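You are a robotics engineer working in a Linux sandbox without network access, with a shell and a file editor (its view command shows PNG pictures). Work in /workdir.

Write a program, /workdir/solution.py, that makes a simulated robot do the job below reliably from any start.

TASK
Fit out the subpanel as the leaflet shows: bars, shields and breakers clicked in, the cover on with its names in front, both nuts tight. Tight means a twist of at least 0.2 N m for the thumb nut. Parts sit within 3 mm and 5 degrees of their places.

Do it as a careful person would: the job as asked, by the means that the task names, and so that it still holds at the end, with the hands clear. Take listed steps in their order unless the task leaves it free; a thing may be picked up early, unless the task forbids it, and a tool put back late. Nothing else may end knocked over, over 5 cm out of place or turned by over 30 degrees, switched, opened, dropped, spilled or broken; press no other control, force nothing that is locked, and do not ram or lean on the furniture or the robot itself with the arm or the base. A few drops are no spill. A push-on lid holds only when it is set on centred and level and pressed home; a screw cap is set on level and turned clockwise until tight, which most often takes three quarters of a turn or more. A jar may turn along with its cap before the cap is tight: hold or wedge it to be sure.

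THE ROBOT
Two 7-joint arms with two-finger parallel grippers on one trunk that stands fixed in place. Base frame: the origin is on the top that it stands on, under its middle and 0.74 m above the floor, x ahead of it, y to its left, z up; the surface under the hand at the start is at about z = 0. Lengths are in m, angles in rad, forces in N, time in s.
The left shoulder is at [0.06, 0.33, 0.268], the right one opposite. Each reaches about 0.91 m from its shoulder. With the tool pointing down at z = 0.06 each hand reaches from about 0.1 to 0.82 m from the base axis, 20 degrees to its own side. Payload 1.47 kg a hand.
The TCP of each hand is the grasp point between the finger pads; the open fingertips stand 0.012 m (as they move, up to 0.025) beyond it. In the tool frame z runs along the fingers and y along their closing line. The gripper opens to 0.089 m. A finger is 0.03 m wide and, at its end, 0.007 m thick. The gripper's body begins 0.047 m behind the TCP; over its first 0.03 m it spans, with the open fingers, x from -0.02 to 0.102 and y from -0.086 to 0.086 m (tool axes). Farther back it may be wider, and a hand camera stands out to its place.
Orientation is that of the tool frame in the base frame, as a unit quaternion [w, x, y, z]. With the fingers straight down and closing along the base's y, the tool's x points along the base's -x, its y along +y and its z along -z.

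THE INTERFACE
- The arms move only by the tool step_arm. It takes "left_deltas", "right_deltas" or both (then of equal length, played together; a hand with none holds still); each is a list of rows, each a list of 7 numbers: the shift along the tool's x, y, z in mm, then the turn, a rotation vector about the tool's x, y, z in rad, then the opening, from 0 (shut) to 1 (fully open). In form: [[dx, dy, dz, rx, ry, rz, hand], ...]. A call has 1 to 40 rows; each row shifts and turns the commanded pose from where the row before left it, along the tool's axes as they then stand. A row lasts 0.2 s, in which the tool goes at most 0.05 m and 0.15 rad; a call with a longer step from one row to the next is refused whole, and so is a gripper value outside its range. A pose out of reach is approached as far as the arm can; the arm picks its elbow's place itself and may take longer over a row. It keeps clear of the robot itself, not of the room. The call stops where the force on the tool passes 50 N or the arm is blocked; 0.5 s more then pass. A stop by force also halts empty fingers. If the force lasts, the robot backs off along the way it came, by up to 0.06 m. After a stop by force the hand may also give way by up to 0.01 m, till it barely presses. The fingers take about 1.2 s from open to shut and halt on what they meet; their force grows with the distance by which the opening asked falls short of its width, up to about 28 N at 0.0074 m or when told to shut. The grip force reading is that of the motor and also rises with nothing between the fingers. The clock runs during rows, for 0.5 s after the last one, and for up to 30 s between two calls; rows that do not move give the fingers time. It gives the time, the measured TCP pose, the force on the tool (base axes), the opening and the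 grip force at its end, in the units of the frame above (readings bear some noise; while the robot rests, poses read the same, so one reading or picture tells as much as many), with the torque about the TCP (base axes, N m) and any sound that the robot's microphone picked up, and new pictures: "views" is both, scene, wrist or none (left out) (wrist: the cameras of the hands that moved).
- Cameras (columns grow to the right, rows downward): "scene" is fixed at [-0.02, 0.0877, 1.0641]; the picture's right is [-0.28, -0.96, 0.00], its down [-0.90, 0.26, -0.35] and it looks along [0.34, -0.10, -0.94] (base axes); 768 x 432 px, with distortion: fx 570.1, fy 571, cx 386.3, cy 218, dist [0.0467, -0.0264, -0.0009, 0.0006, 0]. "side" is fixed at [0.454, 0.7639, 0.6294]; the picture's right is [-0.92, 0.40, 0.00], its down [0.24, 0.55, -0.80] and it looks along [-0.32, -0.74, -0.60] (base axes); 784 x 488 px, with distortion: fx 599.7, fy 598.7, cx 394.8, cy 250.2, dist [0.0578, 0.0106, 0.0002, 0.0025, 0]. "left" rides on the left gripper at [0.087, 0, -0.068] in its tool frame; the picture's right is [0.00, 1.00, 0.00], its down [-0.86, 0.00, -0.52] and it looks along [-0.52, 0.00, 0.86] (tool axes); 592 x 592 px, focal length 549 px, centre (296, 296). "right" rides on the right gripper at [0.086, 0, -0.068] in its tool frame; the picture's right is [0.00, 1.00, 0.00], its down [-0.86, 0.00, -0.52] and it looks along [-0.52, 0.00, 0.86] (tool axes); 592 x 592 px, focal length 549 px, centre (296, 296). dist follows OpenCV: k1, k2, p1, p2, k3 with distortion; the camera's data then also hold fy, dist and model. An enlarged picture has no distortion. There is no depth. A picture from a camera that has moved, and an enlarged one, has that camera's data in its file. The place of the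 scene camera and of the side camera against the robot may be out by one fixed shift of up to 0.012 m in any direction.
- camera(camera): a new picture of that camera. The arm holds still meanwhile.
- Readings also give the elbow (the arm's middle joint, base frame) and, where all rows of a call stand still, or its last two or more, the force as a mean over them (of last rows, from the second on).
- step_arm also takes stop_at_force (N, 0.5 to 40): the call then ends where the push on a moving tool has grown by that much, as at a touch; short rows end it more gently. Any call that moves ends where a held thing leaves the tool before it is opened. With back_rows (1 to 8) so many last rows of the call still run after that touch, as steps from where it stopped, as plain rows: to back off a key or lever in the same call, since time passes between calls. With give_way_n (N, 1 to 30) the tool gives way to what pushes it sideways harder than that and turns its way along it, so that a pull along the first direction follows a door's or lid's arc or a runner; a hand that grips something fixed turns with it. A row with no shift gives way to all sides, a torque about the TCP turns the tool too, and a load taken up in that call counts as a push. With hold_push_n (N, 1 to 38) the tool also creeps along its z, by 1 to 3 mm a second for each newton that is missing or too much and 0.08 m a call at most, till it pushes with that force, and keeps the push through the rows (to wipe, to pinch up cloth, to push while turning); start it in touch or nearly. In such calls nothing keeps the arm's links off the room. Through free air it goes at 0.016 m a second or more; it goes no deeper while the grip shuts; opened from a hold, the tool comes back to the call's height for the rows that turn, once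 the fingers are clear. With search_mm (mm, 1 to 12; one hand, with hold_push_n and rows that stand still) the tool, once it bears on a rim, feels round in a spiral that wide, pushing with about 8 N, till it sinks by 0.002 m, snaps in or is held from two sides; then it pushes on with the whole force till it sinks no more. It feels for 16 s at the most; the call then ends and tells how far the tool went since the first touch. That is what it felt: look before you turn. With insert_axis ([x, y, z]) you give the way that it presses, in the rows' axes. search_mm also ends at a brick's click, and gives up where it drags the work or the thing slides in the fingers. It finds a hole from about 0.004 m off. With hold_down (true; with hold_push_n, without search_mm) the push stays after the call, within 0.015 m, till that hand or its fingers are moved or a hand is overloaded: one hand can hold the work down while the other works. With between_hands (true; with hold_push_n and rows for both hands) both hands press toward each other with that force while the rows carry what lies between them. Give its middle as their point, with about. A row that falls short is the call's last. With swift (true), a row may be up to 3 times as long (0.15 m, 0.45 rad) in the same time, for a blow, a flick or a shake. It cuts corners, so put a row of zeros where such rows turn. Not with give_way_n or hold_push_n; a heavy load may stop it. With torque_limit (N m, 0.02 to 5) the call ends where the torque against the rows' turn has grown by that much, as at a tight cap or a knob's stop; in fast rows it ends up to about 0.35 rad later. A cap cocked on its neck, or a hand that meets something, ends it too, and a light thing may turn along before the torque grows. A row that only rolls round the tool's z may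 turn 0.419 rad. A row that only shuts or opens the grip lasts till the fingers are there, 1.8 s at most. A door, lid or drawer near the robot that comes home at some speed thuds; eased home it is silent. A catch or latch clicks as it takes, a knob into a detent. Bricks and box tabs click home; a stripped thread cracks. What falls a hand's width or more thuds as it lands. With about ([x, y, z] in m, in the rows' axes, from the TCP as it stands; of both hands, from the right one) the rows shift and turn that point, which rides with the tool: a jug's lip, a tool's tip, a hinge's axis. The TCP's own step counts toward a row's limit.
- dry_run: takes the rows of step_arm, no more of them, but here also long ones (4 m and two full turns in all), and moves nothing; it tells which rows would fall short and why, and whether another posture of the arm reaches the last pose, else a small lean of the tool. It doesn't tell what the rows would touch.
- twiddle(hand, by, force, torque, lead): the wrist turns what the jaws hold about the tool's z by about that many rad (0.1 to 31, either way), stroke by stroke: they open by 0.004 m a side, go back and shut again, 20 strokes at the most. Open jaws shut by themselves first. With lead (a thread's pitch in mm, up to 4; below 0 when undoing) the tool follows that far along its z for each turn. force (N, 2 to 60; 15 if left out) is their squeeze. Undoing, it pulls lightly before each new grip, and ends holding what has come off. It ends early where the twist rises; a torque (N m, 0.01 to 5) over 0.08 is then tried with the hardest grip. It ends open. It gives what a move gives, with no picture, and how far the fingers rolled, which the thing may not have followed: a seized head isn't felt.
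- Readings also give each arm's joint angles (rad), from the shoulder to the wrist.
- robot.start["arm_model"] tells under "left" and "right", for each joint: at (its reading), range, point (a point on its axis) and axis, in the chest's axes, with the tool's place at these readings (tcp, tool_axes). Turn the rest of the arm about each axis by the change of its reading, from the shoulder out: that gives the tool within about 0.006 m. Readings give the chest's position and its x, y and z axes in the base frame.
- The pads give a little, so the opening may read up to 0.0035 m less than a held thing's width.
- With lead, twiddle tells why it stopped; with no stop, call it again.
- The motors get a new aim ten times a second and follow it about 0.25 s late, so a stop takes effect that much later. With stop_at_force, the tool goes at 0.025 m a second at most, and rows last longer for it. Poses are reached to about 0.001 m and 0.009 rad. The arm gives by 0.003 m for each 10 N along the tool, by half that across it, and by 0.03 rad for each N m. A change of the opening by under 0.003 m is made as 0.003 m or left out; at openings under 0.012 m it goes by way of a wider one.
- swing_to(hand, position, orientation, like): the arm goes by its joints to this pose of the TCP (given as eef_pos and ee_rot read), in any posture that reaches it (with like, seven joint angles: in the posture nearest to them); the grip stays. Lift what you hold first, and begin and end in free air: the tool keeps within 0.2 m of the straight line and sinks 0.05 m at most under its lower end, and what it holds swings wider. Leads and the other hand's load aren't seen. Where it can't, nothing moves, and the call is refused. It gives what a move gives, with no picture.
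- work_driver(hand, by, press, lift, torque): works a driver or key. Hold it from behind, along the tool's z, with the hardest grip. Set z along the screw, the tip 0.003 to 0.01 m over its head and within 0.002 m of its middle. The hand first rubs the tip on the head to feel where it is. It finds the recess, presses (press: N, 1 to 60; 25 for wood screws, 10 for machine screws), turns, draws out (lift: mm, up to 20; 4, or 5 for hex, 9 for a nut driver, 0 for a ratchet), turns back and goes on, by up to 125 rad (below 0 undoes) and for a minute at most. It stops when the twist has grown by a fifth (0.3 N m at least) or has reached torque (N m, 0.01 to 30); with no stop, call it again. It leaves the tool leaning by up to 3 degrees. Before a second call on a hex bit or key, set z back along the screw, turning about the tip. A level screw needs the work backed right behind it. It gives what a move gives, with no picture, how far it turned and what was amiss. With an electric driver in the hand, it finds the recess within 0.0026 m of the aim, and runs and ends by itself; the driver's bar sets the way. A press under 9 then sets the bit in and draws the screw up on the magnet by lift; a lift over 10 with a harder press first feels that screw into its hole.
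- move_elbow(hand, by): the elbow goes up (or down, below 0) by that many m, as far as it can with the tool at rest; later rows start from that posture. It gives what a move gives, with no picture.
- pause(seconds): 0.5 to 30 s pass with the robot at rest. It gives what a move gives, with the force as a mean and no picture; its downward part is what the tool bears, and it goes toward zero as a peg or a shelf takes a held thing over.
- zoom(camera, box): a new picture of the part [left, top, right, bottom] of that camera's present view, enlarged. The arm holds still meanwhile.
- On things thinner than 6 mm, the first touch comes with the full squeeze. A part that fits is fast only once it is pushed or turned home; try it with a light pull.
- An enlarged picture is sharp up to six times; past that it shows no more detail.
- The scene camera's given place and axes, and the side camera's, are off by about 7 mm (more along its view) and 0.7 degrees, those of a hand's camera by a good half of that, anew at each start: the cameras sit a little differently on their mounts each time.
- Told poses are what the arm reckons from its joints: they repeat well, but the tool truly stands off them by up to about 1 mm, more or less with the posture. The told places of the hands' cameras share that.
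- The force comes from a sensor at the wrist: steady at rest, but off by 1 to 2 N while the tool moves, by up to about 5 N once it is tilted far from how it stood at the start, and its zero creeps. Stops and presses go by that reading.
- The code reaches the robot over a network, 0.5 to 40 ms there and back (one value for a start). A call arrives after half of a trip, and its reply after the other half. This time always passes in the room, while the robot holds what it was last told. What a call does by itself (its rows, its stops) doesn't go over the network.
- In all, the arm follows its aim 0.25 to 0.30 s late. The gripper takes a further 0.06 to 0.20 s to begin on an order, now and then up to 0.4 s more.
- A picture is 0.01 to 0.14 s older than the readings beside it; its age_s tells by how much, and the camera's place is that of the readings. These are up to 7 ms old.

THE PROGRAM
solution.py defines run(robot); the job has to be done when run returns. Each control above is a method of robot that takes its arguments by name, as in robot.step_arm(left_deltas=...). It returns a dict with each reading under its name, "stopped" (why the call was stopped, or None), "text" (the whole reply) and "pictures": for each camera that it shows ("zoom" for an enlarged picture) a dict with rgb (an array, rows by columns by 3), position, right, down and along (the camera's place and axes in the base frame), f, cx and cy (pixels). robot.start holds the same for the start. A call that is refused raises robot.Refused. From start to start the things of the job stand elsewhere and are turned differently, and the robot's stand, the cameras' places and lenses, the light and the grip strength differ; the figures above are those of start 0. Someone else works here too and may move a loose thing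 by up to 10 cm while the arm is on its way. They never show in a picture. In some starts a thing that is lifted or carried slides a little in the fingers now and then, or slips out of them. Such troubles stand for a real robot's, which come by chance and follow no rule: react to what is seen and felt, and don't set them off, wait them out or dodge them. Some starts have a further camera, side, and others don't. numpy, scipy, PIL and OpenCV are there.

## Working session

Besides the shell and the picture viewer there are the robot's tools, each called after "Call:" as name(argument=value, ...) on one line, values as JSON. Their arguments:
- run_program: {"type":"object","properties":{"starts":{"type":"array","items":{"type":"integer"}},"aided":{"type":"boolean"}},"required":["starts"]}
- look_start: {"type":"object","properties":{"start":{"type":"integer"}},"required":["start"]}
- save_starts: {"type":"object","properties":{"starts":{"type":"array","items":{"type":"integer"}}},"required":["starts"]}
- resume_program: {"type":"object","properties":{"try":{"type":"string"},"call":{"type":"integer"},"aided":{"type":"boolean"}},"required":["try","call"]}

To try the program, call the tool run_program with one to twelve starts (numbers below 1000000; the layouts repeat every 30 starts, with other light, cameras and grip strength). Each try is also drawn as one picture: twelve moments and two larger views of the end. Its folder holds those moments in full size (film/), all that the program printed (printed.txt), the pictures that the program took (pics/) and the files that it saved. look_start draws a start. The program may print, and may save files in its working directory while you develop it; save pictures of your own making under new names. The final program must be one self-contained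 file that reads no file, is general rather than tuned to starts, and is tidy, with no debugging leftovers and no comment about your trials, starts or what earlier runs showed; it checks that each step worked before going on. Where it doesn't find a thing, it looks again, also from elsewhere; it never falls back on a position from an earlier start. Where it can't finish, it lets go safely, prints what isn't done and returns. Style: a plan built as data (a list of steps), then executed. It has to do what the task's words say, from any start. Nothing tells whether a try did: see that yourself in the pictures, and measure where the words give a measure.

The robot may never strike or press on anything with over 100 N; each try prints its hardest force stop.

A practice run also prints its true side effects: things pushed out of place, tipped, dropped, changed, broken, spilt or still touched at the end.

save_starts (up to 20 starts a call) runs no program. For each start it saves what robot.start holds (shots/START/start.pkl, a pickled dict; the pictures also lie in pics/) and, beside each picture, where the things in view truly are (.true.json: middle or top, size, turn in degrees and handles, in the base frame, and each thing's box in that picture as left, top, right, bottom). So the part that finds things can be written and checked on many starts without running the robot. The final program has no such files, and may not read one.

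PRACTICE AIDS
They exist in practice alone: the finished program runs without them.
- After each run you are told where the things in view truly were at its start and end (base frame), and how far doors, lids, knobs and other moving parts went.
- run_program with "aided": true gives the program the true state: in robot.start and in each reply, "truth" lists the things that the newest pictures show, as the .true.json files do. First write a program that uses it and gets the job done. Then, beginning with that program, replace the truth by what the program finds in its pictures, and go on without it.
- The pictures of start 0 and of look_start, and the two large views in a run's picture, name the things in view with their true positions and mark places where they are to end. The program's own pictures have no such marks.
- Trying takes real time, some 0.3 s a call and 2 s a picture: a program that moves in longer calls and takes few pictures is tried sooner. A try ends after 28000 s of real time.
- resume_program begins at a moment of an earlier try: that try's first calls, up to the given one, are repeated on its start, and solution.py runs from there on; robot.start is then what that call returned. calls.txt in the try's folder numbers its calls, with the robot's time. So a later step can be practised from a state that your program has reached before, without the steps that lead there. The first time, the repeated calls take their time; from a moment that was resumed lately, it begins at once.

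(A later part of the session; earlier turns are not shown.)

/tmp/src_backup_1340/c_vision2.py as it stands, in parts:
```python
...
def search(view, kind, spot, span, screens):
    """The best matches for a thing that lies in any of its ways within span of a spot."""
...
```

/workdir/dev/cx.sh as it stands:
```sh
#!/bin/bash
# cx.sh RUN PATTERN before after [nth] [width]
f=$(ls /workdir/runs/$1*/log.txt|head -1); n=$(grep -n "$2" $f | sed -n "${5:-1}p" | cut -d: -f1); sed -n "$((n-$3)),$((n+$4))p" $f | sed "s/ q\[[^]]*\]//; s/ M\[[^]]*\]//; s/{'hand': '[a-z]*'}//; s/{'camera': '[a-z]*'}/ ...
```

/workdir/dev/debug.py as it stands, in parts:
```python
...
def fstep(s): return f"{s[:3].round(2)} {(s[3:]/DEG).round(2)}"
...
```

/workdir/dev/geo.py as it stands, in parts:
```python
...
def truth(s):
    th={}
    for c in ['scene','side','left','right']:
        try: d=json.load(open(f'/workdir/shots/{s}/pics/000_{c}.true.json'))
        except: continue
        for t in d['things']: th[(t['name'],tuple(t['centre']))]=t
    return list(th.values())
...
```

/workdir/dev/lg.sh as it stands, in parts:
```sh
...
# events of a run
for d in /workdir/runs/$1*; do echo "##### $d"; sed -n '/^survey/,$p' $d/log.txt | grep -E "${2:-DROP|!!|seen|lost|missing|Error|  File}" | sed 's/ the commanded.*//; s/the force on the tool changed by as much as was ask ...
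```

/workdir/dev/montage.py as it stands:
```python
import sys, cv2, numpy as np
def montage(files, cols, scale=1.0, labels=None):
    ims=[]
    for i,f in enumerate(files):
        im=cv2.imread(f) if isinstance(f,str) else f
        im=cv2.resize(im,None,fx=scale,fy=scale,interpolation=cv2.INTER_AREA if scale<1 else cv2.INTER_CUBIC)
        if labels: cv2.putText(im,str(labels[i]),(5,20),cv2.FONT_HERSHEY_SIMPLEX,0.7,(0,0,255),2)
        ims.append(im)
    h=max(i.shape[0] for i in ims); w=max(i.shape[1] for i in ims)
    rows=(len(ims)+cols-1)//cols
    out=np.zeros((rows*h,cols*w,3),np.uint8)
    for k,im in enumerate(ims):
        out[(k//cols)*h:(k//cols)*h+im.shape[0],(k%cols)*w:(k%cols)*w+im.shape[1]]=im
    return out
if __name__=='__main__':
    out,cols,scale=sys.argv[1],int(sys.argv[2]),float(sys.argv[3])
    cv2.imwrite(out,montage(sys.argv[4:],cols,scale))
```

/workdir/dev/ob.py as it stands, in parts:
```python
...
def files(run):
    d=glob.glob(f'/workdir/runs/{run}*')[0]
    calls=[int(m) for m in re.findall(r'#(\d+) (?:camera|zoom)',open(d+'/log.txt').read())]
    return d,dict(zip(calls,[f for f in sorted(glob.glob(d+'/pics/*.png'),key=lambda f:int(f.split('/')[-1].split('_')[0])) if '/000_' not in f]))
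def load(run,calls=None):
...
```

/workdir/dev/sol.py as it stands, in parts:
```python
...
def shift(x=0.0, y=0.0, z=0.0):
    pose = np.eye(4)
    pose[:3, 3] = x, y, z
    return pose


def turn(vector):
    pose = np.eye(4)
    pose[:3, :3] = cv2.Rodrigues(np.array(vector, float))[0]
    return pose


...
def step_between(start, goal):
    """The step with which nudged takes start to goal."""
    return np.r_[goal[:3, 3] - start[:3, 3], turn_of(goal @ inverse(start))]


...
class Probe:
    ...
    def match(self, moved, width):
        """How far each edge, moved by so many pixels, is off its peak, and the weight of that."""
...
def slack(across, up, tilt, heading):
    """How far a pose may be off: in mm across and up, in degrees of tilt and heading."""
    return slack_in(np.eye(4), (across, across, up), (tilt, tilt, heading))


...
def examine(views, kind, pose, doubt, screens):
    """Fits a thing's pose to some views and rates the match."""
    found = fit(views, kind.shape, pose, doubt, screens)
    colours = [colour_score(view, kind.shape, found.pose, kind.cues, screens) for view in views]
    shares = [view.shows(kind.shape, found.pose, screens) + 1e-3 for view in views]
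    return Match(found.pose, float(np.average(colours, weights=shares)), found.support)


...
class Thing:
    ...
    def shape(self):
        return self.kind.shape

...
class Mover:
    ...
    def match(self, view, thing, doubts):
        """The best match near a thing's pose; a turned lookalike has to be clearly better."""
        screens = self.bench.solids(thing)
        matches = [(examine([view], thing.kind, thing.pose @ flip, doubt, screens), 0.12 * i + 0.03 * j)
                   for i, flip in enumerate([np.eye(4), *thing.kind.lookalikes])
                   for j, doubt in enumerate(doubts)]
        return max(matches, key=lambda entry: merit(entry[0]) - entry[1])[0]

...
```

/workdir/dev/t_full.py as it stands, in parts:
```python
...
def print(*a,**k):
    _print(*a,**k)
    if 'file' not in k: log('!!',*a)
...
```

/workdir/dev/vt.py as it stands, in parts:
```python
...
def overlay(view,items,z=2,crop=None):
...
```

Call:
resume_program(try="022_start39", call=53)

```text
start 39: the program ran to its end; ended at 141 s after 0 calls; force stops 0; side effects: sp neutral is still touched; picture: runs/025_start39/film.png
truly, at the start (base frame, m): subpanel box middle [0.287, -0.09, 0.036], turned -15.0 degrees; panel cover middle [0.352, 0.189, 0.037], turned -95.0 degrees; neutral bar middle [0.202, 0.147, 0.02], turned -95.0 degrees; ground bar middle [0.212, 0.256, 0.02], turned -95.0 degrees; lug shield middle [0.195, -0.293, 0.019], turned -84.0 degrees; lug shield middle [0.201, -0.353, 0.019], turned -84.0 degrees; thirty amp breaker middle [0.394, -0.332, 0.039], turned -84.0 degrees; twenty amp breaker middle [0.288, -0.405, 0.039], turned -84.0 degrees; fifteen amp breaker middle [0.407, -0.456, 0.039], turned -84.0 degrees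; fifteen amp breaker middle [0.276, -0.282, 0.039], turned -84.0 degrees; twenty amp breaker middle [0.388, -0.271, 0.039], turned -84.0 degrees; thirty amp breaker middle [0.282, -0.344, 0.039], turned -84.0 degrees; twenty amp breaker middle [0.401, -0.394, 0.039], turned -84.0 degrees; fifteen amp breaker middle [0.294, -0.467, 0.039], turned -84.0 degrees; thumb nut middle [0.207, -0.413, 0.017], turned -84.0 degrees; thumb nut middle [0.212, -0.472, 0.017], turned -84.0 degrees
truly, at the end (base frame, m): subpanel box middle [0.287, -0.09, 0.036], turned -15.0 degrees; panel cover middle [0.352, 0.189, 0.037], turned -95.0 degrees; neutral bar middle [0.207, -0.133, 0.034], turned -15.0 degrees; ground bar middle [0.212, 0.256, 0.02], turned -95.0 degrees; lug shield middle [0.195, -0.293, 0.019], turned -84.0 degrees; lug shield middle [0.201, -0.353, 0.019], turned -84.0 degrees; thirty amp breaker middle [0.394, -0.332, 0.039], turned -84.0 degrees; twenty amp breaker middle [0.288, -0.405, 0.039], turned -84.0 degrees; fifteen amp breaker middle [0.407, -0.456, 0.039], turned -84.0 degrees; fifteen amp breaker middle [0.276, -0.282, 0.039], turned -84.0 degrees; twenty amp breaker middle [0.388, -0.271, 0.039], turned -84.0 degrees; thirty amp breaker middle [0.282, -0.344, 0.039], turned -84.0 degrees; twenty amp breaker middle [0.401, -0.394, 0.039], turned -84.0 degrees; fifteen amp breaker middle [0.294, -0.467, 0.039], turned -84.0 degrees; thumb nut middle [0.207, -0.413, 0.017], turned -84.0 degrees; thumb nut middle [0.212, -0.472, 0.017], turned -84.0 degrees
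{'stopped': 'stopped in row 10 (right hand): it sank and bears again, or is held from two sides; the commanded pose is now the measured one', 'time_s': 141.3, "right joints allow a turn about the tool's z of": [3.316, -1.92], 'the right tool went since the first touch': [-0.002, -0.0007, -0.001], 'stopped in row 10 (right hand)': 'it sank and bears again, or is held from two sides; the commanded pose is now the measured one'}
```

```bash
cd /workdir; grep -a -B2 "stops so far" runs/0[12]*/log.txt | sed "s/ M\[[^]]*\]//; s/  */ /g; s/runs.//; s/.log.txt//; s/the force on the tool//; s/(the readings are from after the stop)//" | grep -v "^01[0-5]" | cut -c1-270 | tail -32
```

```text
020_start15: #93 step_ l t204.7 p[238.1 74.8 169.9] F[0.0, -0.1, -0.1] o0.0/22.7 q[ 0.84 -0.49 0.12 2.67 0.07 0.95 0.89] {'stops so far': '1, the hardest at 50 N'}
020_start15: #94 step_ l t205.7 p[237.7 75.1 119.2] F[0.1, 0.1, -0.1] o0.0/22.1 q[ 0.83 -0.37 0.14 2.75 0.07 0.77 0.89] {'stops so far': '1, the hardest at 50 N'}
020_start15: #95 step_ l t208.6 p[238.2 73.6 74.5] F[0.0, 0.0, 0.0] o0.0/23.2 q[ 0.82 -0.24 0.15 2.79 0.07 0.58 0.89] {'stop_at_force': 6} {'stops so far': '1, the hardest at 50 N'}
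020_start15: #96 step_ l t211.0 p[238.2 74. 67.5] F[-0.1, 0.2, 2.0] o0.0/22.6 q[ 0.82 -0.21 0.16 2.8 0.07 0.55 0.9 ] {'stop_at_force': 4} {'stops so far': '1, the hardest at 50 N'}
020_start15: #97 step_ l t213.6 p[238.2 74.3 67.3] F[-2.3, 6.1, 41.7] o0.0/21.9 q[ 0.82 -0.22 0.15 2.81 0.08 0.53 0.88] {'hold_push_n': 35.82696078842512} {'stops so far': '1, the hardest at 50 N'}
020_start15: #98 step_ l t215.3 p[238.4 74. 67.5] F[-0.2, 0.3, 2.6] o0.0/22.9 q[ 0.81 -0.21 0.16 2.8 0.07 0.55 0.89] {'hold_push_n': 1.5} {'stops so far': '1, the hardest at 50 N'}
020_start15: #99 step_ l t216.5 p[238.1 74.2 116.6] F[0.0, 0.0, 0.1] o0.0/22.7 q[ 0.81 -0.37 0.15 2.76 0.08 0.75 0.88] {'stops so far': '1, the hardest at 50 N'}
020_start15-!! neutral bar in the white socket: the neutral bar did not click
020_start15: #100 step_ l t217.6 p[238. 74.3 116.5] F[0.4, 0.1, 0.0] o14.9/0.0 q[ 0.81 -0.37 0.16 2.75 0.08 0.75 0.89] {'stops so far': '1, the hardest at 50 N'}
020_start15: #101 step_ l t218.8 p[237.5 74. 170.3] F[-0.1, 0.2, 0.0] o14.9/0.0 q[ 0.81 -0.48 0.15 2.67 0.09 0.96 0.88] {'stops so far': '1, the hardest at 50 N'}
020_start15: #102 step_ l t220.0 p[237.7 73.8 170.3] F[-0.1, 0.1, 0.0] o0.0/22.5 q[ 0.81 -0.48 0.15 2.67 0.09 0.96 0.88] {'stops so far': '1, the hardest at 50 N'}
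020_start15: #103 step_ l t221.0 p[238.4 75.1 119. ] F[0.1, -0.4, -0.2] o0.0/23.0 q[ 0.8 -0.38 0.17 2.75 0.09 0.77 0.87] {'stops so far': '1, the hardest at 50 N'}
020_start15: #104 step_ l t223.9 p[238.2 73.6 74.7] F[-0.3, 0.1, 0.0] o0.0/22.7 q[ 0.79 -0.24 0.18 2.79 0.08 0.58 0.88] {'stop_at_force': 6} {'stops so far': '1, the hardest at 50 N'}
020_start15: #105 step_ l t226.5 p[238.2 74. 67.3] F[0.2, 0.5, 0.1] o0.0/23.3 q[ 0.79 -0.21 0.19 2.8 0.08 0.55 0.89] {'stop_at_force': 4} {'stopped': 'stopped in row 9 (left hand): touch', 'stops so far': '1, the hardest at 50 N'}
020_start15: #106 step_ l t229.1 p[238.2 74. 67.1] F[-3.1, 7.0, 42.4] o0.0/22.6 q[ 0.79 -0.22 0.19 2.81 0.09 0.53 0.88] {'hold_push_n': 35.81870398850456} {'stops so far': '1, the hardest at 50 N'}
020_start15: #107 step_ l t230.8 p[238.3 73.9 67.3] F[0.4, -0.3, 1.8] o0.0/22.0 q[ 0.78 -0.21 0.19 2.8 0.08 0.55 0.89] {'hold_push_n': 1.5} {'stops so far': '1, the hardest at 50 N'}
020_start15: #108 step_ l t232.0 p[238.2 74.5 117.6] F[0.3, -0.2, -0.3] o0.0/22.1 q[ 0.79 -0.37 0.18 2.75 0.1 0.76 0.87] {'stops so far': '1, the hardest at 50 N'}
020_start15-!! neutral bar in the white socket: the neutral bar did not click
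020_start15: #109 step_ l t233.4 p[238.3 74.5 117.4] F[0.2, -0.1, -0.2] o14.9/0.1 q[ 0.79 -0.37 0.18 2.75 0.1 0.76 0.87] {'stops so far': '1, the hardest at 50 N'}
020_start15: #110 step_ l t234.5 p[238. 74.6 169.5] F[0.0, 0.2, -0.5] o14.9/0.1 q[ 0.78 -0.49 0.17 2.67 0.1 0.95 0.87] {'stops so far': '1, the hardest at 50 N'}
020_start15: #111 step_ l t235.8 p[238. 74.5 169.4] F[0.0, 0.1, -0.4] o0.0/23.6 q[ 0.78 -0.49 0.17 2.67 0.1 0.95 0.87] {'stops so far': '1, the hardest at 50 N'}
020_start15: #112 step_ l t236.7 p[237.9 74.8 119.2] F[0.4, 0.0, -0.1] o0.0/22.8 q[ 0.78 -0.38 0.2 2.75 0.1 0.77 0.87] {'stops so far': '1, the hardest at 50 N'}
020_start15: #113 step_ l t239.7 p[238. 74.3 75.2] F[0.2, -0.1, -0.1] o0.0/22.7 q[ 0.76 -0.24 0.21 2.79 0.09 0.59 0.87] {'stop_at_force': 6} {'stops so far': '1, the hardest at 50 N'}
020_start15: #114 step_ l t242.1 p[238.2 74.2 67.2] F[0.0, -0.1, -0.1] o0.0/22.3 q[ 0.76 -0.21 0.22 2.8 0.09 0.55 0.88] {'stop_at_force': 4} {'stopped': 'stopped in row 9 (left hand):  passed its limit at 50 N ', 'stops so far': '2, the hardest at 50 N'}
020_start15: #115 step_ l t244.7 p[238.3 74.3 67. ] F[-0.5, 6.3, 43.0] o0.0/22.5 q[ 0.76 -0.22 0.21 2.81 0.1 0.53 0.86] {'hold_push_n': 35.82386287028499} {'stops so far': '2, the hardest at 50 N'}
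020_start15: #116 step_ l t246.5 p[238.1 74.1 67.3] F[-0.2, 0.1, -0.2] o0.0/22.4 q[ 0.76 -0.21 0.22 2.8 0.09 0.55 0.88] {'hold_push_n': 1.5} {'stops so far': '2, the hardest at 50 N'}
020_start15: #117 step_ l t247.6 p[238.1 74. 118.2] F[0.1, 0.3, 0.2] o0.0/23.1 q[ 0.76 -0.38 0.21 2.75 0.11 0.76 0.86] {'stops so far': '2, the hardest at 50 N'}
--
020_start15-!! Stopping: neutral bar in the white socket failed 6 times.
020_start15-!! Not done: neutral bar in the white socket; ground bar in the green socket; shield on lug 1; shield on lug 2; 30 A breaker in slot 1; 20 A breaker in slot 2; 15 A breaker in slot 3; 15 A breaker in slot 4; 20 A breaker in slot 5; 30 A breaker in slot 6; 20
020_start15: #118 step_ l t248.8 p[237.7 74. 170.2] F[0.1, -0.2, -0.2] o0.0/22.5 q[ 0.76 -0.49 0.2 2.67 0.11 0.96 0.85] {'stops so far': '2, the hardest at 50 N'}
020_start15: #119 swing l t251.9 p[169.6 700.2 229.9] F[0.1, 0.1, -0.3] o0.0/22.7 q[-1.27 -0.28 -0.01 2.33 0. 1.09 -0.24] {'hand': 'left'} {'stops so far': '2, the hardest at 50 N'}
```

```bash
cd /workdir; grep -a "passed its limit" runs/*/log.txt | grep -v '!!' | sed "s/ M\[[^]]*\]//; s/  */ /g; s/runs.//; s/.log.txt//; s/the force on the tool passed its limit//; s/(the readings.*//; s/{'stopped': 'stopped//" | cut -c1-220 | tail -30; echo; grep -a -h "stop_at_force" runs/0{18,20,21,23}*/log.txt | grep -a "touch'" | sed "s/.*'stop_at_force': \([0-9.]*\).*/\1/" | sort | uniq -c
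```

```text
014_start1: #3 step_ l t145.0 p[241.6 88.9 52.2] F[-0.1, -0.1, 1.1] o14.8/0.0 q[ 0.9 -0.18 0.03 2.84 -0.01 0.49 -0.72]  in row 1 (left hand):  at 50 N 
014_start1: #10 step_ l t153.0 p[241.8 87.9 67.4] F[-0.3, 0.0, 1.6] o0.0/21.6 q[ 0.9 -0.24 0.04 2.83 0. 0.55 -0.73]  in row 1 (left hand):  at 56 N 
018_start9: #20 swing l t53.4 p[532. 496. 315.] F[-0.5, 0.2, 0.5] o88.7/0.1 q[-0.33 0.04 0.02 1.75 -0.06 1.31 -0.94] {'hand': 'left'}  (left hand):  at 84 N 
020_start15: #87 step_ l t195.5 p[238.4 74.4 67.7] F[0.1, -0.1, -0.3] o0.0/22.8 q[ 0.85 -0.21 0.12 2.8 0.05 0.55 0.9 ] {'stop_at_force': 4}  in row 8 (left hand):  at 50 N 
020_start15: #114 step_ l t242.1 p[238.2 74.2 67.2] F[0.0, -0.1, -0.1] o0.0/22.3 q[ 0.76 -0.21 0.22 2.8 0.09 0.55 0.88] {'stop_at_force': 4}  in row 9 (left hand):  at 50 N 

      7 3
      2 3.5
     27 4
    151 5
      3 8
```

Call:
resume_program(try="022_start39", call=113)

```text
start 39: the program ran to its end; ended at 256 s after 0 calls; force stops 1, the hardest at 50 N; side effects: sp shield1 is still touched; picture: runs/026_start39/film.png
truly, at the start (base frame, m): subpanel box middle [0.287, -0.09, 0.036], turned -15.0 degrees; panel cover middle [0.352, 0.189, 0.037], turned -95.0 degrees; neutral bar middle [0.202, 0.147, 0.02], turned -95.0 degrees; ground bar middle [0.212, 0.256, 0.02], turned -95.0 degrees; lug shield middle [0.195, -0.293, 0.019], turned -84.0 degrees; lug shield middle [0.201, -0.353, 0.019], turned -84.0 degrees; thirty amp breaker middle [0.394, -0.332, 0.039], turned -84.0 degrees; twenty amp breaker middle [0.288, -0.405, 0.039], turned -84.0 degrees; fifteen amp breaker middle [0.407, -0.456, 0.039], turned -84.0 degrees; fifteen amp breaker middle [0.276, -0.282, 0.039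], turned -84.0 degrees; twenty amp breaker middle [0.388, -0.271, 0.039], turned -84.0 degrees; thirty amp breaker middle [0.282, -0.344, 0.039], turned -84.0 degrees; twenty amp breaker middle [0.401, -0.394, 0.039], turned -84.0 degrees; fifteen amp breaker middle [0.294, -0.467, 0.039], turned -84.0 degrees; thumb nut middle [0.207, -0.413, 0.017], turned -84.0 degrees; thumb nut middle [0.212, -0.472, 0.017], turned -84.0 degrees
truly, at the end (base frame, m): subpanel box middle [0.287, -0.091, 0.036], turned -15.0 degrees; panel cover middle [0.352, 0.189, 0.037], turned -95.0 degrees; neutral bar middle [0.208, -0.133, 0.033], turned 166.0 degrees; ground bar middle [0.306, -0.159, 0.033], turned 166.0 degrees; lug shield middle [0.268, -0.023, 0.033], turned 144.0 degrees; lug shield middle [0.201, -0.353, 0.019], turned -84.0 degrees; thirty amp breaker middle [0.394, -0.332, 0.039], turned -84.0 degrees; twenty amp breaker middle [0.288, -0.405, 0.039], turned -84.0 degrees; fifteen amp breaker middle [0.407, -0.456, 0.039], turned -84.0 degrees; fifteen amp breaker middle [0.276, -0.282, 0.039], turned -84.0 degrees; twenty amp breaker middle [0.388, -0.271, 0.039], turned -84.0 degrees; thirty amp breaker middle [0.282, -0.344, 0.039], turned -84.0 degrees; twenty amp breaker middle [0.401, -0.394, 0.039], turned -84.0 degrees; fifteen amp breaker middle [0.294, -0.467, 0.039], turned -84.0 degrees; thumb nut middle [0.207, -0.413, 0.017], turned -84.0 degrees; thumb nut middle [0.212, -0.472, 0.017], turned -84.0 degrees
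{'stopped': "stopped in row 8 (left hand): the force on the tool changed by as much as was asked; the commanded pose now lies on the row's line, as far along as the tool got", 'time_s': 255.5, "left joints allow a turn about the tool's z of": [2.967, -2.967], 'stops so far': '1, the hardest at 50 N', 'stopped in row 8 (left hand)': "the force on the tool changed by as much as was asked; the commanded pose now lies on the row's line, as far along as the tool got"}
```

```bash
cd /workdir/runs; sed -n 64,116p 022_start39/calls.txt | awk '{printf "%s:%.1f%s ", $1, $2-t, substr($4,1,2); t=$2}'; echo; ls 026_start39; head -3 026_start39/calls.txt; wc -l 026_start39/calls.txt
```

```text
64:163.7ca 65:1.1st 66:3.5st 67:3.9st 68:2.6st 69:1.8st 70:1.2st 71:1.4st 72:0.0ca 73:3.6sw 74:0.0ca 75:0.9st 76:3.0st 77:1.2st 78:1.8st 79:1.2st 80:2.7sw 81:0.0ca 82:1.3st 83:3.6st 84:3.4st 85:1.3st 86:1.0st 87:1.4st 88:0.1ca 89:5.5sw 90:1.6st 91:3.1sw 92:2.8sw 93:1.1st 94:0.1ca 95:1.7st 96:3.0st 97:1.3st 98:1.8st 99:1.4st 100:2.0st 101:2.8sw 102:0.1ca 103:1.2st 104:3.2st 105:5.9st 106:2.5st 107:1.8st 108:1.5st 109:1.3st 110:1.5st 111:1.3sw 112:4.0st 113:2.2st 114:2.6st 115:1.8st 116:1.3st 
calls.txt
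film
film.png
printed.txt
solution.py
1 1.5 s step_arm
2 2.3 s step_arm
3 5.1 s swing_to
113 026_start39/calls.txt
```

```bash
cd /workdir; grep -a -h "seen\|found" runs/023_start4/log.txt | sed -n 6,16p | cut -c1-130; for r in runs/023*; do sed -n '1,/^survey/p' $r/log.txt | grep -a found | sed 's/ found//; s/breaker//; s/\[[^]]*\] ERR//; s/  */ /g; s/tilt.*//' | tr '\n' ';'; echo; done; sed -n '/^def bar_shape/,/^LEAF/p' src/b_shapes.py | head -90
```

```text
   seen box [18] 0.87 0.85/0.78 [304  14  36] ERR [1.7 0.6 0.2] tilt 0/0
   seen cover [20, 22] 0.92 0.90/0.86 [357 295  36] ERR [-0.1 -0.6 -0.7] tilt 0/0
   found cover [356.9 295.4  36.3] ERR [-0.1 -0.6 -0.7] tilt 0/0
   seen ground bar [20, 22] 0.84 0.85/0.69 [197 362  14] ERR [-0.4 -1.7 -0.8] tilt 90/90
   found ground bar [196.6 362.3  14.2] ERR [-0.4 -1.7 -0.8] tilt 90/90
   seen neutral bar [20, 22] 0.83 0.86/0.67 [207 246  14] ERR [-1.6 -2.2 -5.9] tilt 0/0
   found neutral bar [207.4 245.8  14.1] ERR [-1.6 -2.2 -5.9] tilt 0/0
   seen box [26] 0.85 0.88/0.69 [302  10  39] ERR [ 0.4 -2.9  2.5] tilt 0/0
   seen box [28] 0.86 0.83/0.76 [301  12  39] ERR [-1.  -1.2  2.6] tilt 0/0
   seen box [30] 0.87 0.90/0.74 [303  13  38] ERR [0.9 0.  2.4] tilt 0/0
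   seen box [32] 0.86 0.90/0.72 [304  11  39] ERR [ 2.1 -1.5  2.5] tilt 0/0
 cover [-0.6 -1. -1.2] ; ground bar [-0.7 0.2 -2.1] ; neutral bar [-1.1 -1.1 -2.9] ; 30 A [ 1.3 -1.1 -0.3] ; 20 A [ 2.3 0.2 -1.2] ; 15 A [ 1.5 1.4 -1.5] ; 15 A [-1.1 -1. -1. ] ; 20 A [-0.4 -0.9 -0.2] ; 30 A [ 0.8 1.2 -0.9] ; 20 A [ 0. 0.3 -0. ] ; 15 A [-1. 0. -1.3] ; lug shield [-1. 1.9 -2.4] ; thumb nut [-0.7 1. -1.6] ; lug shield [-0.7 2.2 -4. ] ; thumb nut [-0.8 2. -1.4] ;
 cover [-0.1 -0.6 -0.7] ; ground bar [-0.4 -1.7 -0.8] ; neutral bar [-1.6 -2.2 -5.9] ; 30 A [-0. 0. 0.2] ; 20 A [ 0.1 0.3 -0.9] ; 15 A [ 1.8 -0.7 -0.9] ; 15 A [ 1.2 -0.9 -0.6] ; 20 A [ 1.3 -0.2 -0.1] ; 30 A [-0.1 -0.4 0.5] ; 20 A [ 0.9 -0.4 0.4] ; 15 A [-0.4 -0.2 -0.7] ; lug shield [-0.2 -0.9 -0.6] ; thumb nut [ 0.9 -1.3 0. ] ; lug shield [-0.2 -1.1 -0.3] ; thumb nut [ 0.6 -1.2 -0.2] ;
 cover [-0.9 -0.4 -1.7] ; ground bar [-1.4 -1.3 0.5] ; neutral bar [-3.3 -3.2 -9.3] ; 30 A [-0.5 -0.2 -0.5] ; 20 A [-0.2 -0.5 -0.3] ; 15 A [-0.5 0.1 0.2] ; 15 A [-1.9 -0.7 -0.6] ; 20 A [-0.9 -0.2 -0.4] ; 30 A [-0.9 0.3 1. ] ; 20 A [-1.3 0.5 0.8] ; 15 A [-1.1 -1.5 -1.5] ; lug shield [-0.8 0.4 -0.8] ; thumb nut [-2.2 0.3 0.6] ; lug shield [-1.8 0.7 -1.2] ; thumb nut [-1.2 0.9 -0.3] ;
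 cover [ 0.3 0.4 -0.2] ; ground bar [0.6 0.9 0.6] ; neutral bar [ 0.4 0.2 -1.3] ; 30 A [ 2.1 -0.9 -0.5] ; 20 A [1.4 0.7 0.5] ; 15 A [ 2.6 -1.3 -0.9] ; 15 A [ 2.9 -0. -0.9] ; 20 A [ 2.2 -0. -1.4] ; 30 A [ 2.2 0.3 -1.1] ; 20 A [ 1.6 -0.2 -0.8] ; 15 A [ 1.7 0.3 -0.4] ; lug shield [ 1.3 -0.3 -0.8] ; thumb nut [ 2.5 -0.4 -0.5] ; lug shield [ 1.5 -0.4 -0.4] ; thumb nut [ 1.3 -0.6 -0.9] ;
def bar_shape(colour):
    heads = "green" if colour == "green" else "metal"
    return Shape([block(70, 11, 0, 12, colour), block(66, 8, 12, 21, "metal")]
                 + [disc(6, 21, 23, heads, (i - 3.5) * 8.1, corners=12) for i in range(8)])


def breaker_shape(colour):
    return Shape([block(70, 21, 0, 6, "black"), block(76, 25, 6, 21.6, "black"),
                  block(76, 25, 21.6, 40, colour), block(46, 24, 40, 52, colour),
                  block(20, 13, 52, 52.1, "black", 8.7), block(7.6, 11, 52, 60, "black", 7.7),
                  disc(8, 40, 40.9, "metal", -31)])


def tip_reach(opening):
    """How far the fingertips stand beyond the TCP; they swing on links 55 mm long."""
    return np.sqrt(55.0 ** 2 - (opening / 2 - 9) ** 2) - 30.0


@functools.lru_cache(maxsize=None)
def hand_shape(opening):
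    """The gripper with its camera, in the tool frame; the two pads come first."""
    half, tip = opening / 2, tip_reach(opening)
    knuckle = 56 + 0.62 * half
    finger = [(32, half, half + 7.5, tip - 40, tip), (16, half, half + 13, tip - 40, tip - 9),
              (30, half + 3, half + 17, tip - 52, tip - 38),
              (24, half + 3, half + 27, tip - 62, tip - 46),
              (24, half + 3, half + 35, tip - 72, tip - 54), (13, 40, knuckle, -90, tip - 64)]
    return Shape([block(width, outer - inner, low, high, "black", 0, sign * (inner + outer) / 2)
                  for width, inner, outer, low, high in finger for sign in (-1, 1)]
                 + [block(56, 98, -90, -47, "white"), block(72, 96, -150, -90, "white"),
                    disc(80, -290, -150, "white", corners=12), block(26, 34, -120, -82, "black", -42),
                    block(50, 12, -122, -86, "black", 55), block(36, 28, -97, -64, "black", 88)],
                 4.0)
```

```bash
cd /workdir; python3 - <<'E'
import glob,re
for f in sorted(glob.glob('runs/02[13]*/log.txt')):
    L=open(f,errors='ignore').read().split('\n')
    for i,l in enumerate(L):
        m=re.match(r'\s+seen (.*) \[(\d+)\] ([\d.]+) ',l)
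        if m and L[i+1].startswith('   fit') and L[i-1].startswith('   fit'):
            g=lambda s:re.search(r'([\d.-]+)/([\d.]+) ERR (\[.*\]) tilt (.*)',s).groups()
            prev=[g(s) for s in L[i-2:i] if s.startswith('   fit '+m[1])][0]; r=g(L[i+1])
            print(f[5:16],m[2],m[1][:9],'best',*prev[:2],' '.join(prev[2].split()),'| rival',m[3],*r[:2],' '.join(r[2].split()),r[3],'d=%.2f'%(float(r[0])+float(r[1])-float(prev[0])-float(prev[1])))
E
```

```text
021_start15 50 neutral b best 0.48 0.56 [-0.9 -3.3 -0.3] | rival 0.65 0.52 0.68 [-0.8 0.6 0.1] 0/0 d=0.16
021_start22 45 neutral b best 0.60 0.59 [1.5 0.1 2.1] | rival 0.59 0.57 0.54 [-1.6 12.6 -9.9] 0/2 d=-0.08
021_start22 82 ground ba best 0.86 0.61 [ 1.2 0.4 -1. ] | rival 0.80 0.86 0.62 [ 1. 0.4 -1.4] 90/89 d=0.01
021_start22 667 thumb nut best 0.78 0.62 [ 0.3 -0.6 -0.2] | rival 0.77 0.81 0.58 [-2.7 -2.7 -4.1] 0/0 d=-0.01
021_start22 699 box best 0.67 0.64 [-2.9 -0.8 1.6] | rival 0.34 0.66 0.62 [-3.4 -1.8 0.4] 0/0 d=-0.03
021_start22 706 thumb nut best 0.66 0.62 [-0.8 1.6 1. ] | rival 0.52 0.67 0.61 [-0.5 1.8 1.6] 0/0 d=0.00
021_start22 723 thumb nut best 0.60 0.63 [-0.1 1.4 1.4] | rival 0.56 0.61 0.63 [0.3 1.4 2.1] 0/180 d=0.01
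021_start22 808 thumb nut best 0.47 0.61 [-0.5 1.5 -0.7] | rival 0.51 0.48 0.60 [ 0.1 2.1 -2.4] 90/90 d=0.00
021_start22 828 thumb nut best 0.74 0.62 [-0. 1.4 0.8] | rival 0.77 0.75 0.62 [-0.6 1.7 -0.4] 0/180 d=0.01
021_start22 839 thumb nut best 0.77 0.64 [0.1 1.6 1.3] | rival 0.79 0.78 0.63 [-2.1 1.5 -2.5] 0/180 d=0.00
023_start4/ 45 neutral b best 0.60 0.42 [-0. 1.3 -4.5] | rival 0.74 0.78 0.54 [-0.6 -0.5 0.7] 0/1 d=0.30
023_start4/ 122 ground ba best 0.45 0.62 [ 0. -0.4 -0.7] | rival 0.32 0.63 0.83 [ -6.6 -2.5 -10. ] 0/8 d=0.39
023_start4/ 242 20 A brea best 0.80 0.64 [ 0.6 -0.6 -0.6] | rival 0.80 0.76 0.65 [ 0.6 -0.6 -0.7] 0/1 d=-0.03
023_start4/ 293 15 A brea best 0.74 0.64 [-0.1 -1.3 -0. ] | rival 0.78 0.74 0.64 [-0.1 -1.3 -0. ] 0/1 d=-0.00
023_start4/ 348 20 A brea best 0.86 0.65 [-0.1 0.4 0.3] | rival 0.82 0.86 0.65 [-0.1 0.4 0.3] 90/90 d=0.00
023_start4/ 387 box best 0.63 0.64 [0.1 0.5 1.9] | rival 0.72 0.63 0.64 [0.1 0.5 2. ] 0/0 d=0.00
023_start4/ 419 thumb nut best 0.88 0.60 [0.8 0.9 1.7] | rival 0.82 0.88 0.62 [ 0.4 -0.1 5. ] 0/0 d=0.02
023_start4/ 452 thumb nut best 0.80 0.64 [0.9 0. 3.6] | rival 0.79 0.80 0.64 [0.8 0.1 3.5] 0/0 d=-0.00
023_start6/ 42 neutral b best 0.43 0.62 [-5.9 -2.3 -5.3] | rival 0.71 0.58 0.65 [-0.7 -0.7 -0.2] 0/2 d=0.18
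023_start6/ 54 neutral b best 0.50 0.55 [-7.4 -2.1 -2.7] | rival 0.75 0.59 0.74 [-2.5 1. 0.4] 0/1 d=0.28
023_start7/ 45 neutral b best 0.65 0.62 [ 0.8 -0.6 -0.6] | rival 0.80 0.62 0.83 [ 0.7 -0.1 -0.5] 90/99 d=0.18
023_start7/ 71 neutral b best 0.76 0.63 [ 1.6 -1. -1.8] | rival 0.83 0.68 0.81 [-1.5 1.1 -2.9] 90/119 d=0.10
023_start7/ 85 neutral b best 0.75 0.62 [ 0.1 -0.1 1.2] | rival 0.67 0.77 0.54 [ 12.9 -5.4 -21.1] 29/0 d=-0.06
023_start7/ 137 ground ba best 0.82 0.62 [ 0. -0.4 0.2] | rival 0.80 0.83 0.62 [-0. -0.5 0.1] 0/1 d=0.01
023_start7/ 442 thumb nut best 0.80 0.63 [ 0.1 -1.3 1.7] | rival 0.83 0.82 0.70 [ 0.9 -2.5 4.1] 0/0 d=0.09
023_start7/ 476 thumb nut best 0.87 0.64 [-0. 0.1 0.5] | rival 0.84 0.87 0.69 [-0.9 -2.2 4.5] 0/0 d=0.05
```

```bash
cd /workdir/dev; cat vt.py | head -40; ./cx.sh 023_start39 '== neutral' 0 22 1 140 | grep -a "fit\|camera\|take"; ./cx.sh 023_start6 '== neutral' 0 28 1 140 | grep -av swing
```

```text
import sys; sys.path.insert(0,'/workdir/dev')
from sol import *
import pickle, geo, time, glob
from montage import montage
np.set_printoptions(precision=2, suppress=True, linewidth=200)
def fmt(p): return f"{p[:3,3].round(1)} r{(turn_of(p)/DEG).round(2)}"
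def fstep(s): return f"{s[:3].round(2)} {(s[3:]/DEG).round(2)}"
def data(run): return pickle.load(open(glob.glob(f'/workdir/runs/{run}/data.pkl')[0],'rb'))
def mkview(d,mount=np.eye(4)): return View(d['pic'],mount,[(hand_shape(round(d['opening'])),d['tool'])] if 'tool' in d else [])
def overlay(view,items,z=2,crop=None):
    im=cv2.resize(view.rgb[...,::-1].clip(0,255).astype(np.uint8),None,fx=z,fy=z,interpolation=cv2.INTER_CUBIC); allp=[]
    for shape,pose in items:
        p=Probe(view,shape,pose,5,[i for i in items if i[1] is not pose])
        if not len(p.points): continue
        off,w=p.match(np.zeros(len(p.points)),0.8); allp.append(p.pixels)
        for q,k in zip(p.pixels,w): cv2.circle(im,tuple(int(a) for a in np.rint(((q+.5)*z-.5)*16)),12,(0,255,255) if k>0.25 else (255,0,255),-1,cv2.LINE_AA,4)
    if crop:
        c=(view.project(apply(items[0][1],items[0][0].middle))*z); im=cv2.getRectSubPix(im,(crop,crop),tuple(map(float,c)))
    return im
def true_box(s):
    t=[t for t in geo.truth(s%30) if t['name']=='subpanel box'][0]
    return shift(t['centre'][0]*1000,t['centre'][1]*1000,0)@turn(Z*t['yaw']*DEG)
 take right neutral bar [201. 146. 17.] w 8 dir [ 0. 0. -1.] cpu 58
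 #42 camera 
 fit neutral bar [2.88 0.42 1.78] [ 0.48 0.21 -0.49] 0.82/0.79 ERR [ 1.8 -0.7 -1.2] tilt 0/1
 #49 camera 
 fit neutral bar [-0.2 -0.07 -0.27] [-1.31 -0.41 -0.68] 0.23/0.62 ERR [-1.4 -0.1 -0.9] tilt 1/2
 fit neutral bar [ 0.77 -0.15 0.49] [-1. -1.06 -0.72] 0.17/0.61 ERR [-0.5 -0.3 -0.2] tilt 1/2
 fit box [ 0.42 -1.47 0. ] [-0.03 0.03 0.01] 0.87/0.73 ERR [ 0.3 -1.3 -0. ] tilt 0/0
== neutral bar in the white socket cpu 59
 take right neutral bar [187. 268. 11.] w 70 dir [ 0. 0.26 -0.97] cpu 60
 #39 step_ r p[ 471.5 -208.1 320.4] F[-0.2, 0.0, -0.4] o76.7/0.0 
 #41 step_ r p[207.9 268.6 90.2] F[-0.6, -0.2, -0.2] o76.7/0.0 
 #42 camera 
 fit neutral bar [-2.23 0.9 4.02] [ 0.15 -2.26 -0.84] 0.43/0.62 ERR [-5.9 -2.3 -5.3] tilt 0/2
 seen neutral bar [42] 0.71 0.56/0.63 [190 270 20] ERR [-0.4 -0.7 0.1] tilt 0/3
 fit neutral bar [-0.22 -0.23 -0.31] [-0.95 -0.4 1.08] 0.58/0.65 ERR [-0.7 -0.7 -0.2] tilt 0/2
 #43 step_ r p[198.1 268.1 72.9] F[-0.1, -0.1, 0.0] o76.7/0.0 
 #44 step_ r p[185.2 269.4 27.5] F[0.1, -0.1, 1.3] o77.2/1.1 {'stop_at_force': 8} 
 #45 step_ r p[185.8 269.8 29.8] F[-0.6, -0.6, 4.8] o69.9/26.6 
 #46 step_ r p[185.9 268.9 36. ] F[-0.2, -0.3, -0.9] o69.9/27.1 {'stop_at_force': 9} 
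 #47 step_ r p[185.6 269.1 81.6] F[-0.5, 0.1, -0.5] o69.9/27.1 {'right hand out of reach, approached as far as the arm can': 'row 4 (row 4: 
 set_down
 #50 step_ r p[ 323. -439. 38.5] F[-0.4, 0.1, -0.6] o69.9/26.9 {'stop_at_force': 8} 
 #51 step_ r p[ 322.6 -441.2 25.2] F[-0.5, 0.1, -0.6] o69.9/26.8 {'stop_at_force': 4} 
 #52 step_ r p[ 322.7 -441.2 26.1] F[-0.4, 0.0, -0.6] o76.7/0.1 
 #53 step_ r p[ 338.8 -449.8 93.7] F[-0.3, 0.1, -0.5] o76.7/0.1 
 #54 camera 
 fit neutral bar [-0.33 -4.06 -1.86] [ 0.05 -0.63 0.14] 0.50/0.55 ERR [-7.4 -2.1 -2.7] tilt 0/1
 seen neutral bar [54] 0.75 0.60/0.74 [ 325 -442 11] ERR [-2.5 1. 0.3] tilt 0/0
 fit neutral bar [0.02 0.13 0.07] [ 0.6 0.08 -0.33] 0.59/0.74 ERR [-2.5 1. 0.4] tilt 0/1
!! neutral bar in the white socket: the neutral bar is not where it was
 #55 step_ r p[ 338.4 -450.5 169.6] F[0.0, -0.1, -0.2] o76.7/0.2 
 #56 step_ r p[ 338.8 -450.7 169.5] F[-0.4, 0.0, -0.4] o88.8/0.0 
...
```

```bash
cd /workdir/dev; cat > q.py <<'E'
from ob import *
rows=[]
for run,s in (('023_start4',4),('023_start6',6)):
    log=open(files(run)[0]+'/log.txt').read()
    calls=eval(re.search(r'seen neutral bar (\[.*?\])',log)[1]); V=load(run,calls+[45,42])
    t=[t for t in geo.truth(s) if t['name']=='neutral bar'][0]
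    T=shift(*np.array(t['centre'])*1000)@turn(Z*t['yaw']*DEG)@shift(*-NEUTRAL_BAR.shape.middle); T[2,3]=9
    vs=[V[c] for c in calls]; m=examine(vs,NEUTRAL_BAR,T,slack(1,1,.2,1),[])
    last=V[max(V)]; P=[t for t in last.things if t.kind.name=='neutral bar'][0].pose
    m2=examine(vs,NEUTRAL_BAR,P,slack(.2,.2,.2,.2),[])
    print(run,'true',m[1:],fstep(step_between(T,m.pose)),'found',m2[1:],fstep(step_between(T,m2.pose)))
    rows.append(np.hstack([overlay(v,[(NEUTRAL_BAR.shape,p)],z=4,crop=440) for v in vs for p in (m.pose,m2.pose)]))
cv2.imwrite('/tmp/m.png',np.vstack(rows))
E
python3 q.py
```

```text
023_start4 true (0.7897273463320293, 0.6681091210954044) [ 0.82 -0.29  0.4 ] [-0.    0.05  0.12] found (0.858806083112192, 0.6700392225640829) [-1.62 -2.2  -6.36] [-0.04  0.01  0.15]
023_start6 true (0.6091823666380752, 0.6021039084996893) [ 0.25 -3.3  -1.4 ] [ 0.06  0.02 -0.19] found (0.7307478816596769, 0.6737695734944942) [-3.24 -3.18 -9.79] [  0.03   0.06 179.93]
```

View /tmp/m.png

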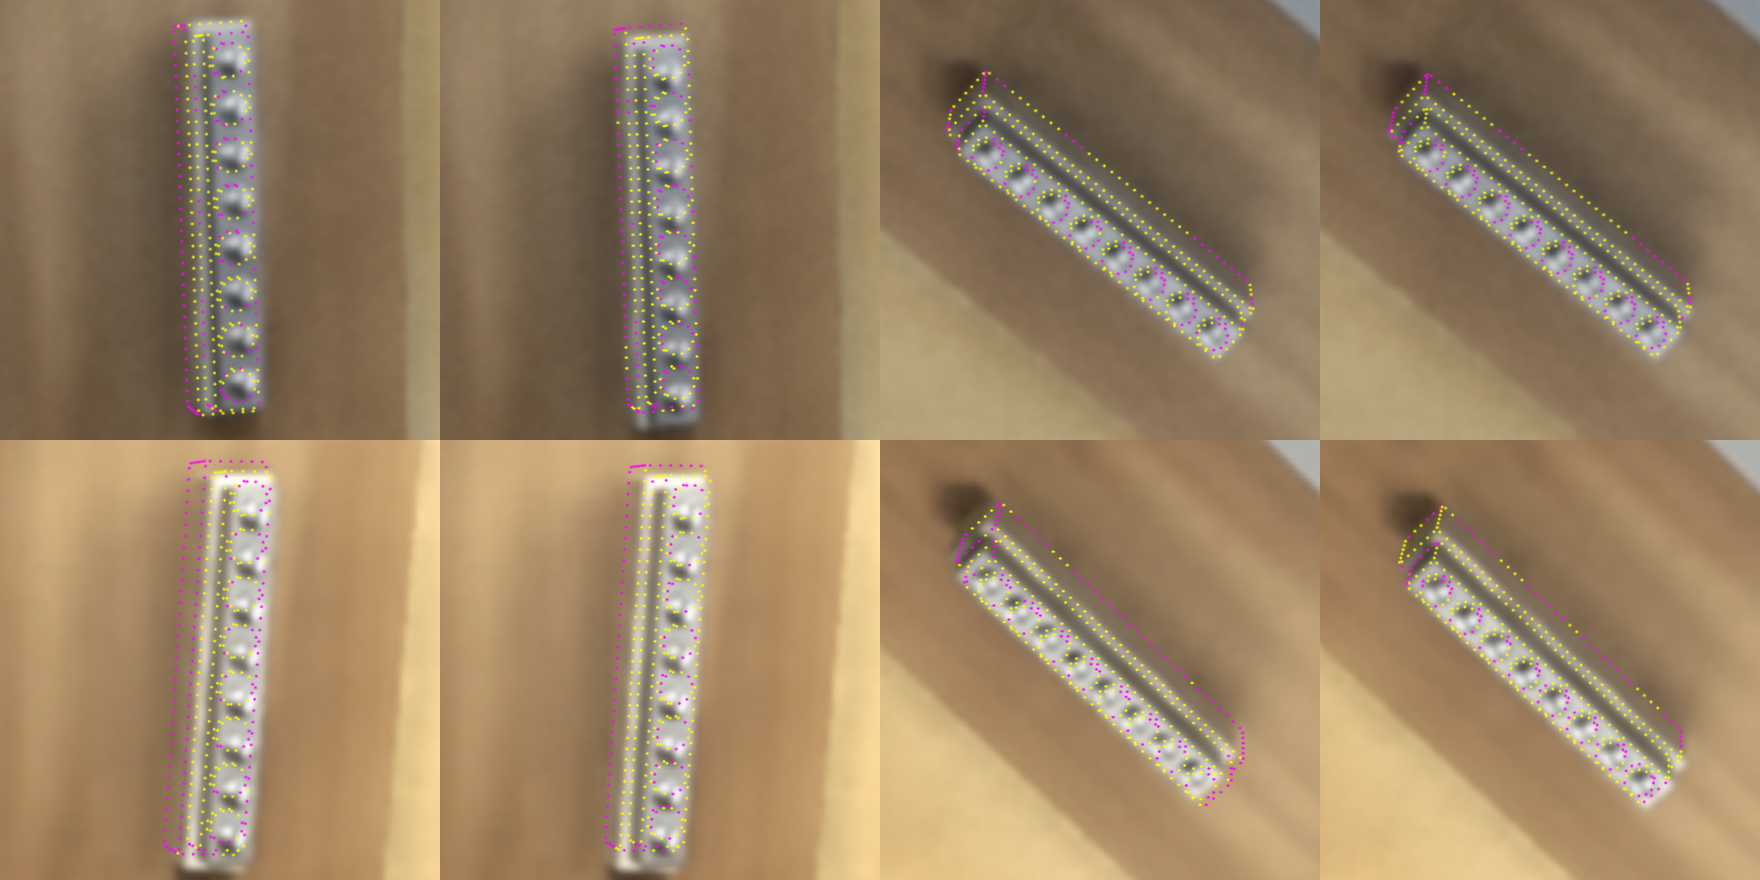

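```bash
cd /workdir; cat > dev/gs.py <<'E'
import glob,re,sys,numpy as np
np.set_printoptions(precision=1,suppress=True,linewidth=200)
S={}
for f in sorted(glob.glob(f'/workdir/runs/{sys.argv[1]}*/log.txt')):
    L=open(f,errors='ignore').read().split('\n')
    for i,l in enumerate(L):
        if ' camera ' in l:
            j=i+1; F=[]
            while L[j].startswith('   fit') and not L[j].startswith('   fit box'):
                m=re.match(r'   fit (.*?) \[(.*?)\] \[(.*?)\] ([\d.-]+)/([\d.]+) ERR \[(.*)\]',L[j]); j+=1
                if m: F.append((m[1],np.array(m[2].split(),float),float(m[4]),float(m[5]),np.array(m[6].split(),float)))
            if len(F) in(2,4) and L[j].startswith('   fit box') and len({q[0] for q in F})==1:
                k=max(range(len(F)),key=lambda k:F[k][2]+F[k][3]-.12*(k//2)-.03*(k%2)); n=F[0][0].split()[-1] if 'bar' not in F[0][0] else F[0][0]
                b=re.search(r'ERR \[(.*)\]',L[j]); b=np.array(b[1].split(),float) if b else np.zeros(3)
                S.setdefault(n,[]).append((F[0][4]-F[0][1],F[k][4],b))
                if 'bar' in n or np.abs(F[k][4]).max()>2.5: print(f[14:25],l.split()[0],n,'before',F[0][4]-F[0][1],'after',F[k][4],k,F[k][2:4])
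for n,v in S.items(): v=np.array(v); print(n,len(v),'rms before/after/box',np.sqrt((v**2).mean(0)).round(1).tolist(),'mean z',v[:,:,2].mean(0))
E
python3 dev/gs.py '02[13]'
```

```text
021_start15 #86 neutral bar before [-0.8 -1.3  2.8] after [-1.6 -0.2  2.7] 0 (0.04, 0.55)
021_start15 #106 ground bar before [-0.7  0.3  2.4] after [ 2.  -0.4  0.2] 1 (0.56, 0.56)
021_start22 #52 neutral bar before [ 0.3 -0.   2.3] after [1.7 0.  3. ] 0 (0.05, 0.57)
021_start22 #101 ground bar before [-0.4 -0.4 -1. ] after [-0.2  1.4  1.9] 0 (0.42, 0.62)
021_start28 #59 neutral bar before [ 0.3 -0.2 -0.7] after [ 0.5 -0.2 -0.4] 0 (0.11, 0.57)
021_start9/ #79 neutral bar before [-0.5  0.8  2.5] after [-1.1  0.8  1.8] 0 (0.15, 0.63)
021_start9/ #135 ground bar before [-0.5  0.2 -0.3] after [ 0.2 -0.7  2. ] 1 (0.62, 0.6)
023_start39 #49 neutral bar before [-1.2 -0.  -0.6] after [-1.4 -0.1 -0.9] 0 (0.23, 0.62)
023_start39 #66 ground bar before [ 0.4 -1.  -1.3] after [ 0.6  0.7 -0.5] 1 (0.64, 0.55)
023_start4/ #52 neutral bar before [-1.1  0.2 -4. ] after [-3.5 -1.8 -5.8] 0 (0.04, 0.44)
023_start4/ #114 ground bar before [-0.7 -0.3  0.3] after [ 0.7 -0.7  2.8] 1 (0.58, 0.57)
023_start4/ #171 shield before [-0.4  2.  -1.3] after [ 0.6  2.8 -0.8] 0 (0.9, 0.87)
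023_start4/ #185 shield before [-0.7 -2.1 -0.7] after [-0.7 -3.4 -0.5] 0 (0.94, 0.8)
023_start6/ #84 neutral bar before [-0.6  2.5 -0.9] after [-0.5  0.8  1.7] 0 (0.09, 0.6)
023_start6/ #118 ground bar before [0.1 0.6 1.3] after [0.  1.3 0.4] 0 (0.6, 0.64)
023_start7/ #93 neutral bar before [-0.5  0.7  1.5] after [0.3 0.4 1.9] 0 (0.14, 0.55)
023_start7/ #147 ground bar before [-1.  -1.1 -1.3] after [-0.9 -0.8 -0.9] 1 (0.63, 0.6)
neutral bar 8 rms before/after/box [[0.8, 1.1, 2.2], [1.6, 0.8, 2.8], [0.6, 0.9, 0.4]] mean z [ 0.4  0.5 -0.1]
ground bar 7 rms before/after/box [[0.6, 0.6, 1.3], [0.9, 0.9, 1.5], [0.5, 1.0, 0.3]] mean z [ 0.   0.8 -0. ]
shield 13 rms before/after/box [[0.5, 1.5, 2.4], [0.8, 1.6, 1.4], [0.7, 0.6, 0.4]] mean z [-2.2 -1.3  0.2]
breaker 42 rms before/after/box [[1.1, 0.7, 1.0], [1.0, 0.8, 0.4], [0.7, 0.8, 1.1]] mean z [-0.4 -0.3  1. ]
cover 5 rms before/after/box [[0.9, 0.5, 2.7], [1.3, 0.9, 0.5], [0.5, 0.7, 0.9]] mean z [1.6 0.2 0.8]
nut 9 rms before/after/box [[1.0, 1.2, 1.1], [1.1, 1.1, 1.0], [1.3, 0.8, 3.5]] mean z [0.8 0.8 3.4]
```

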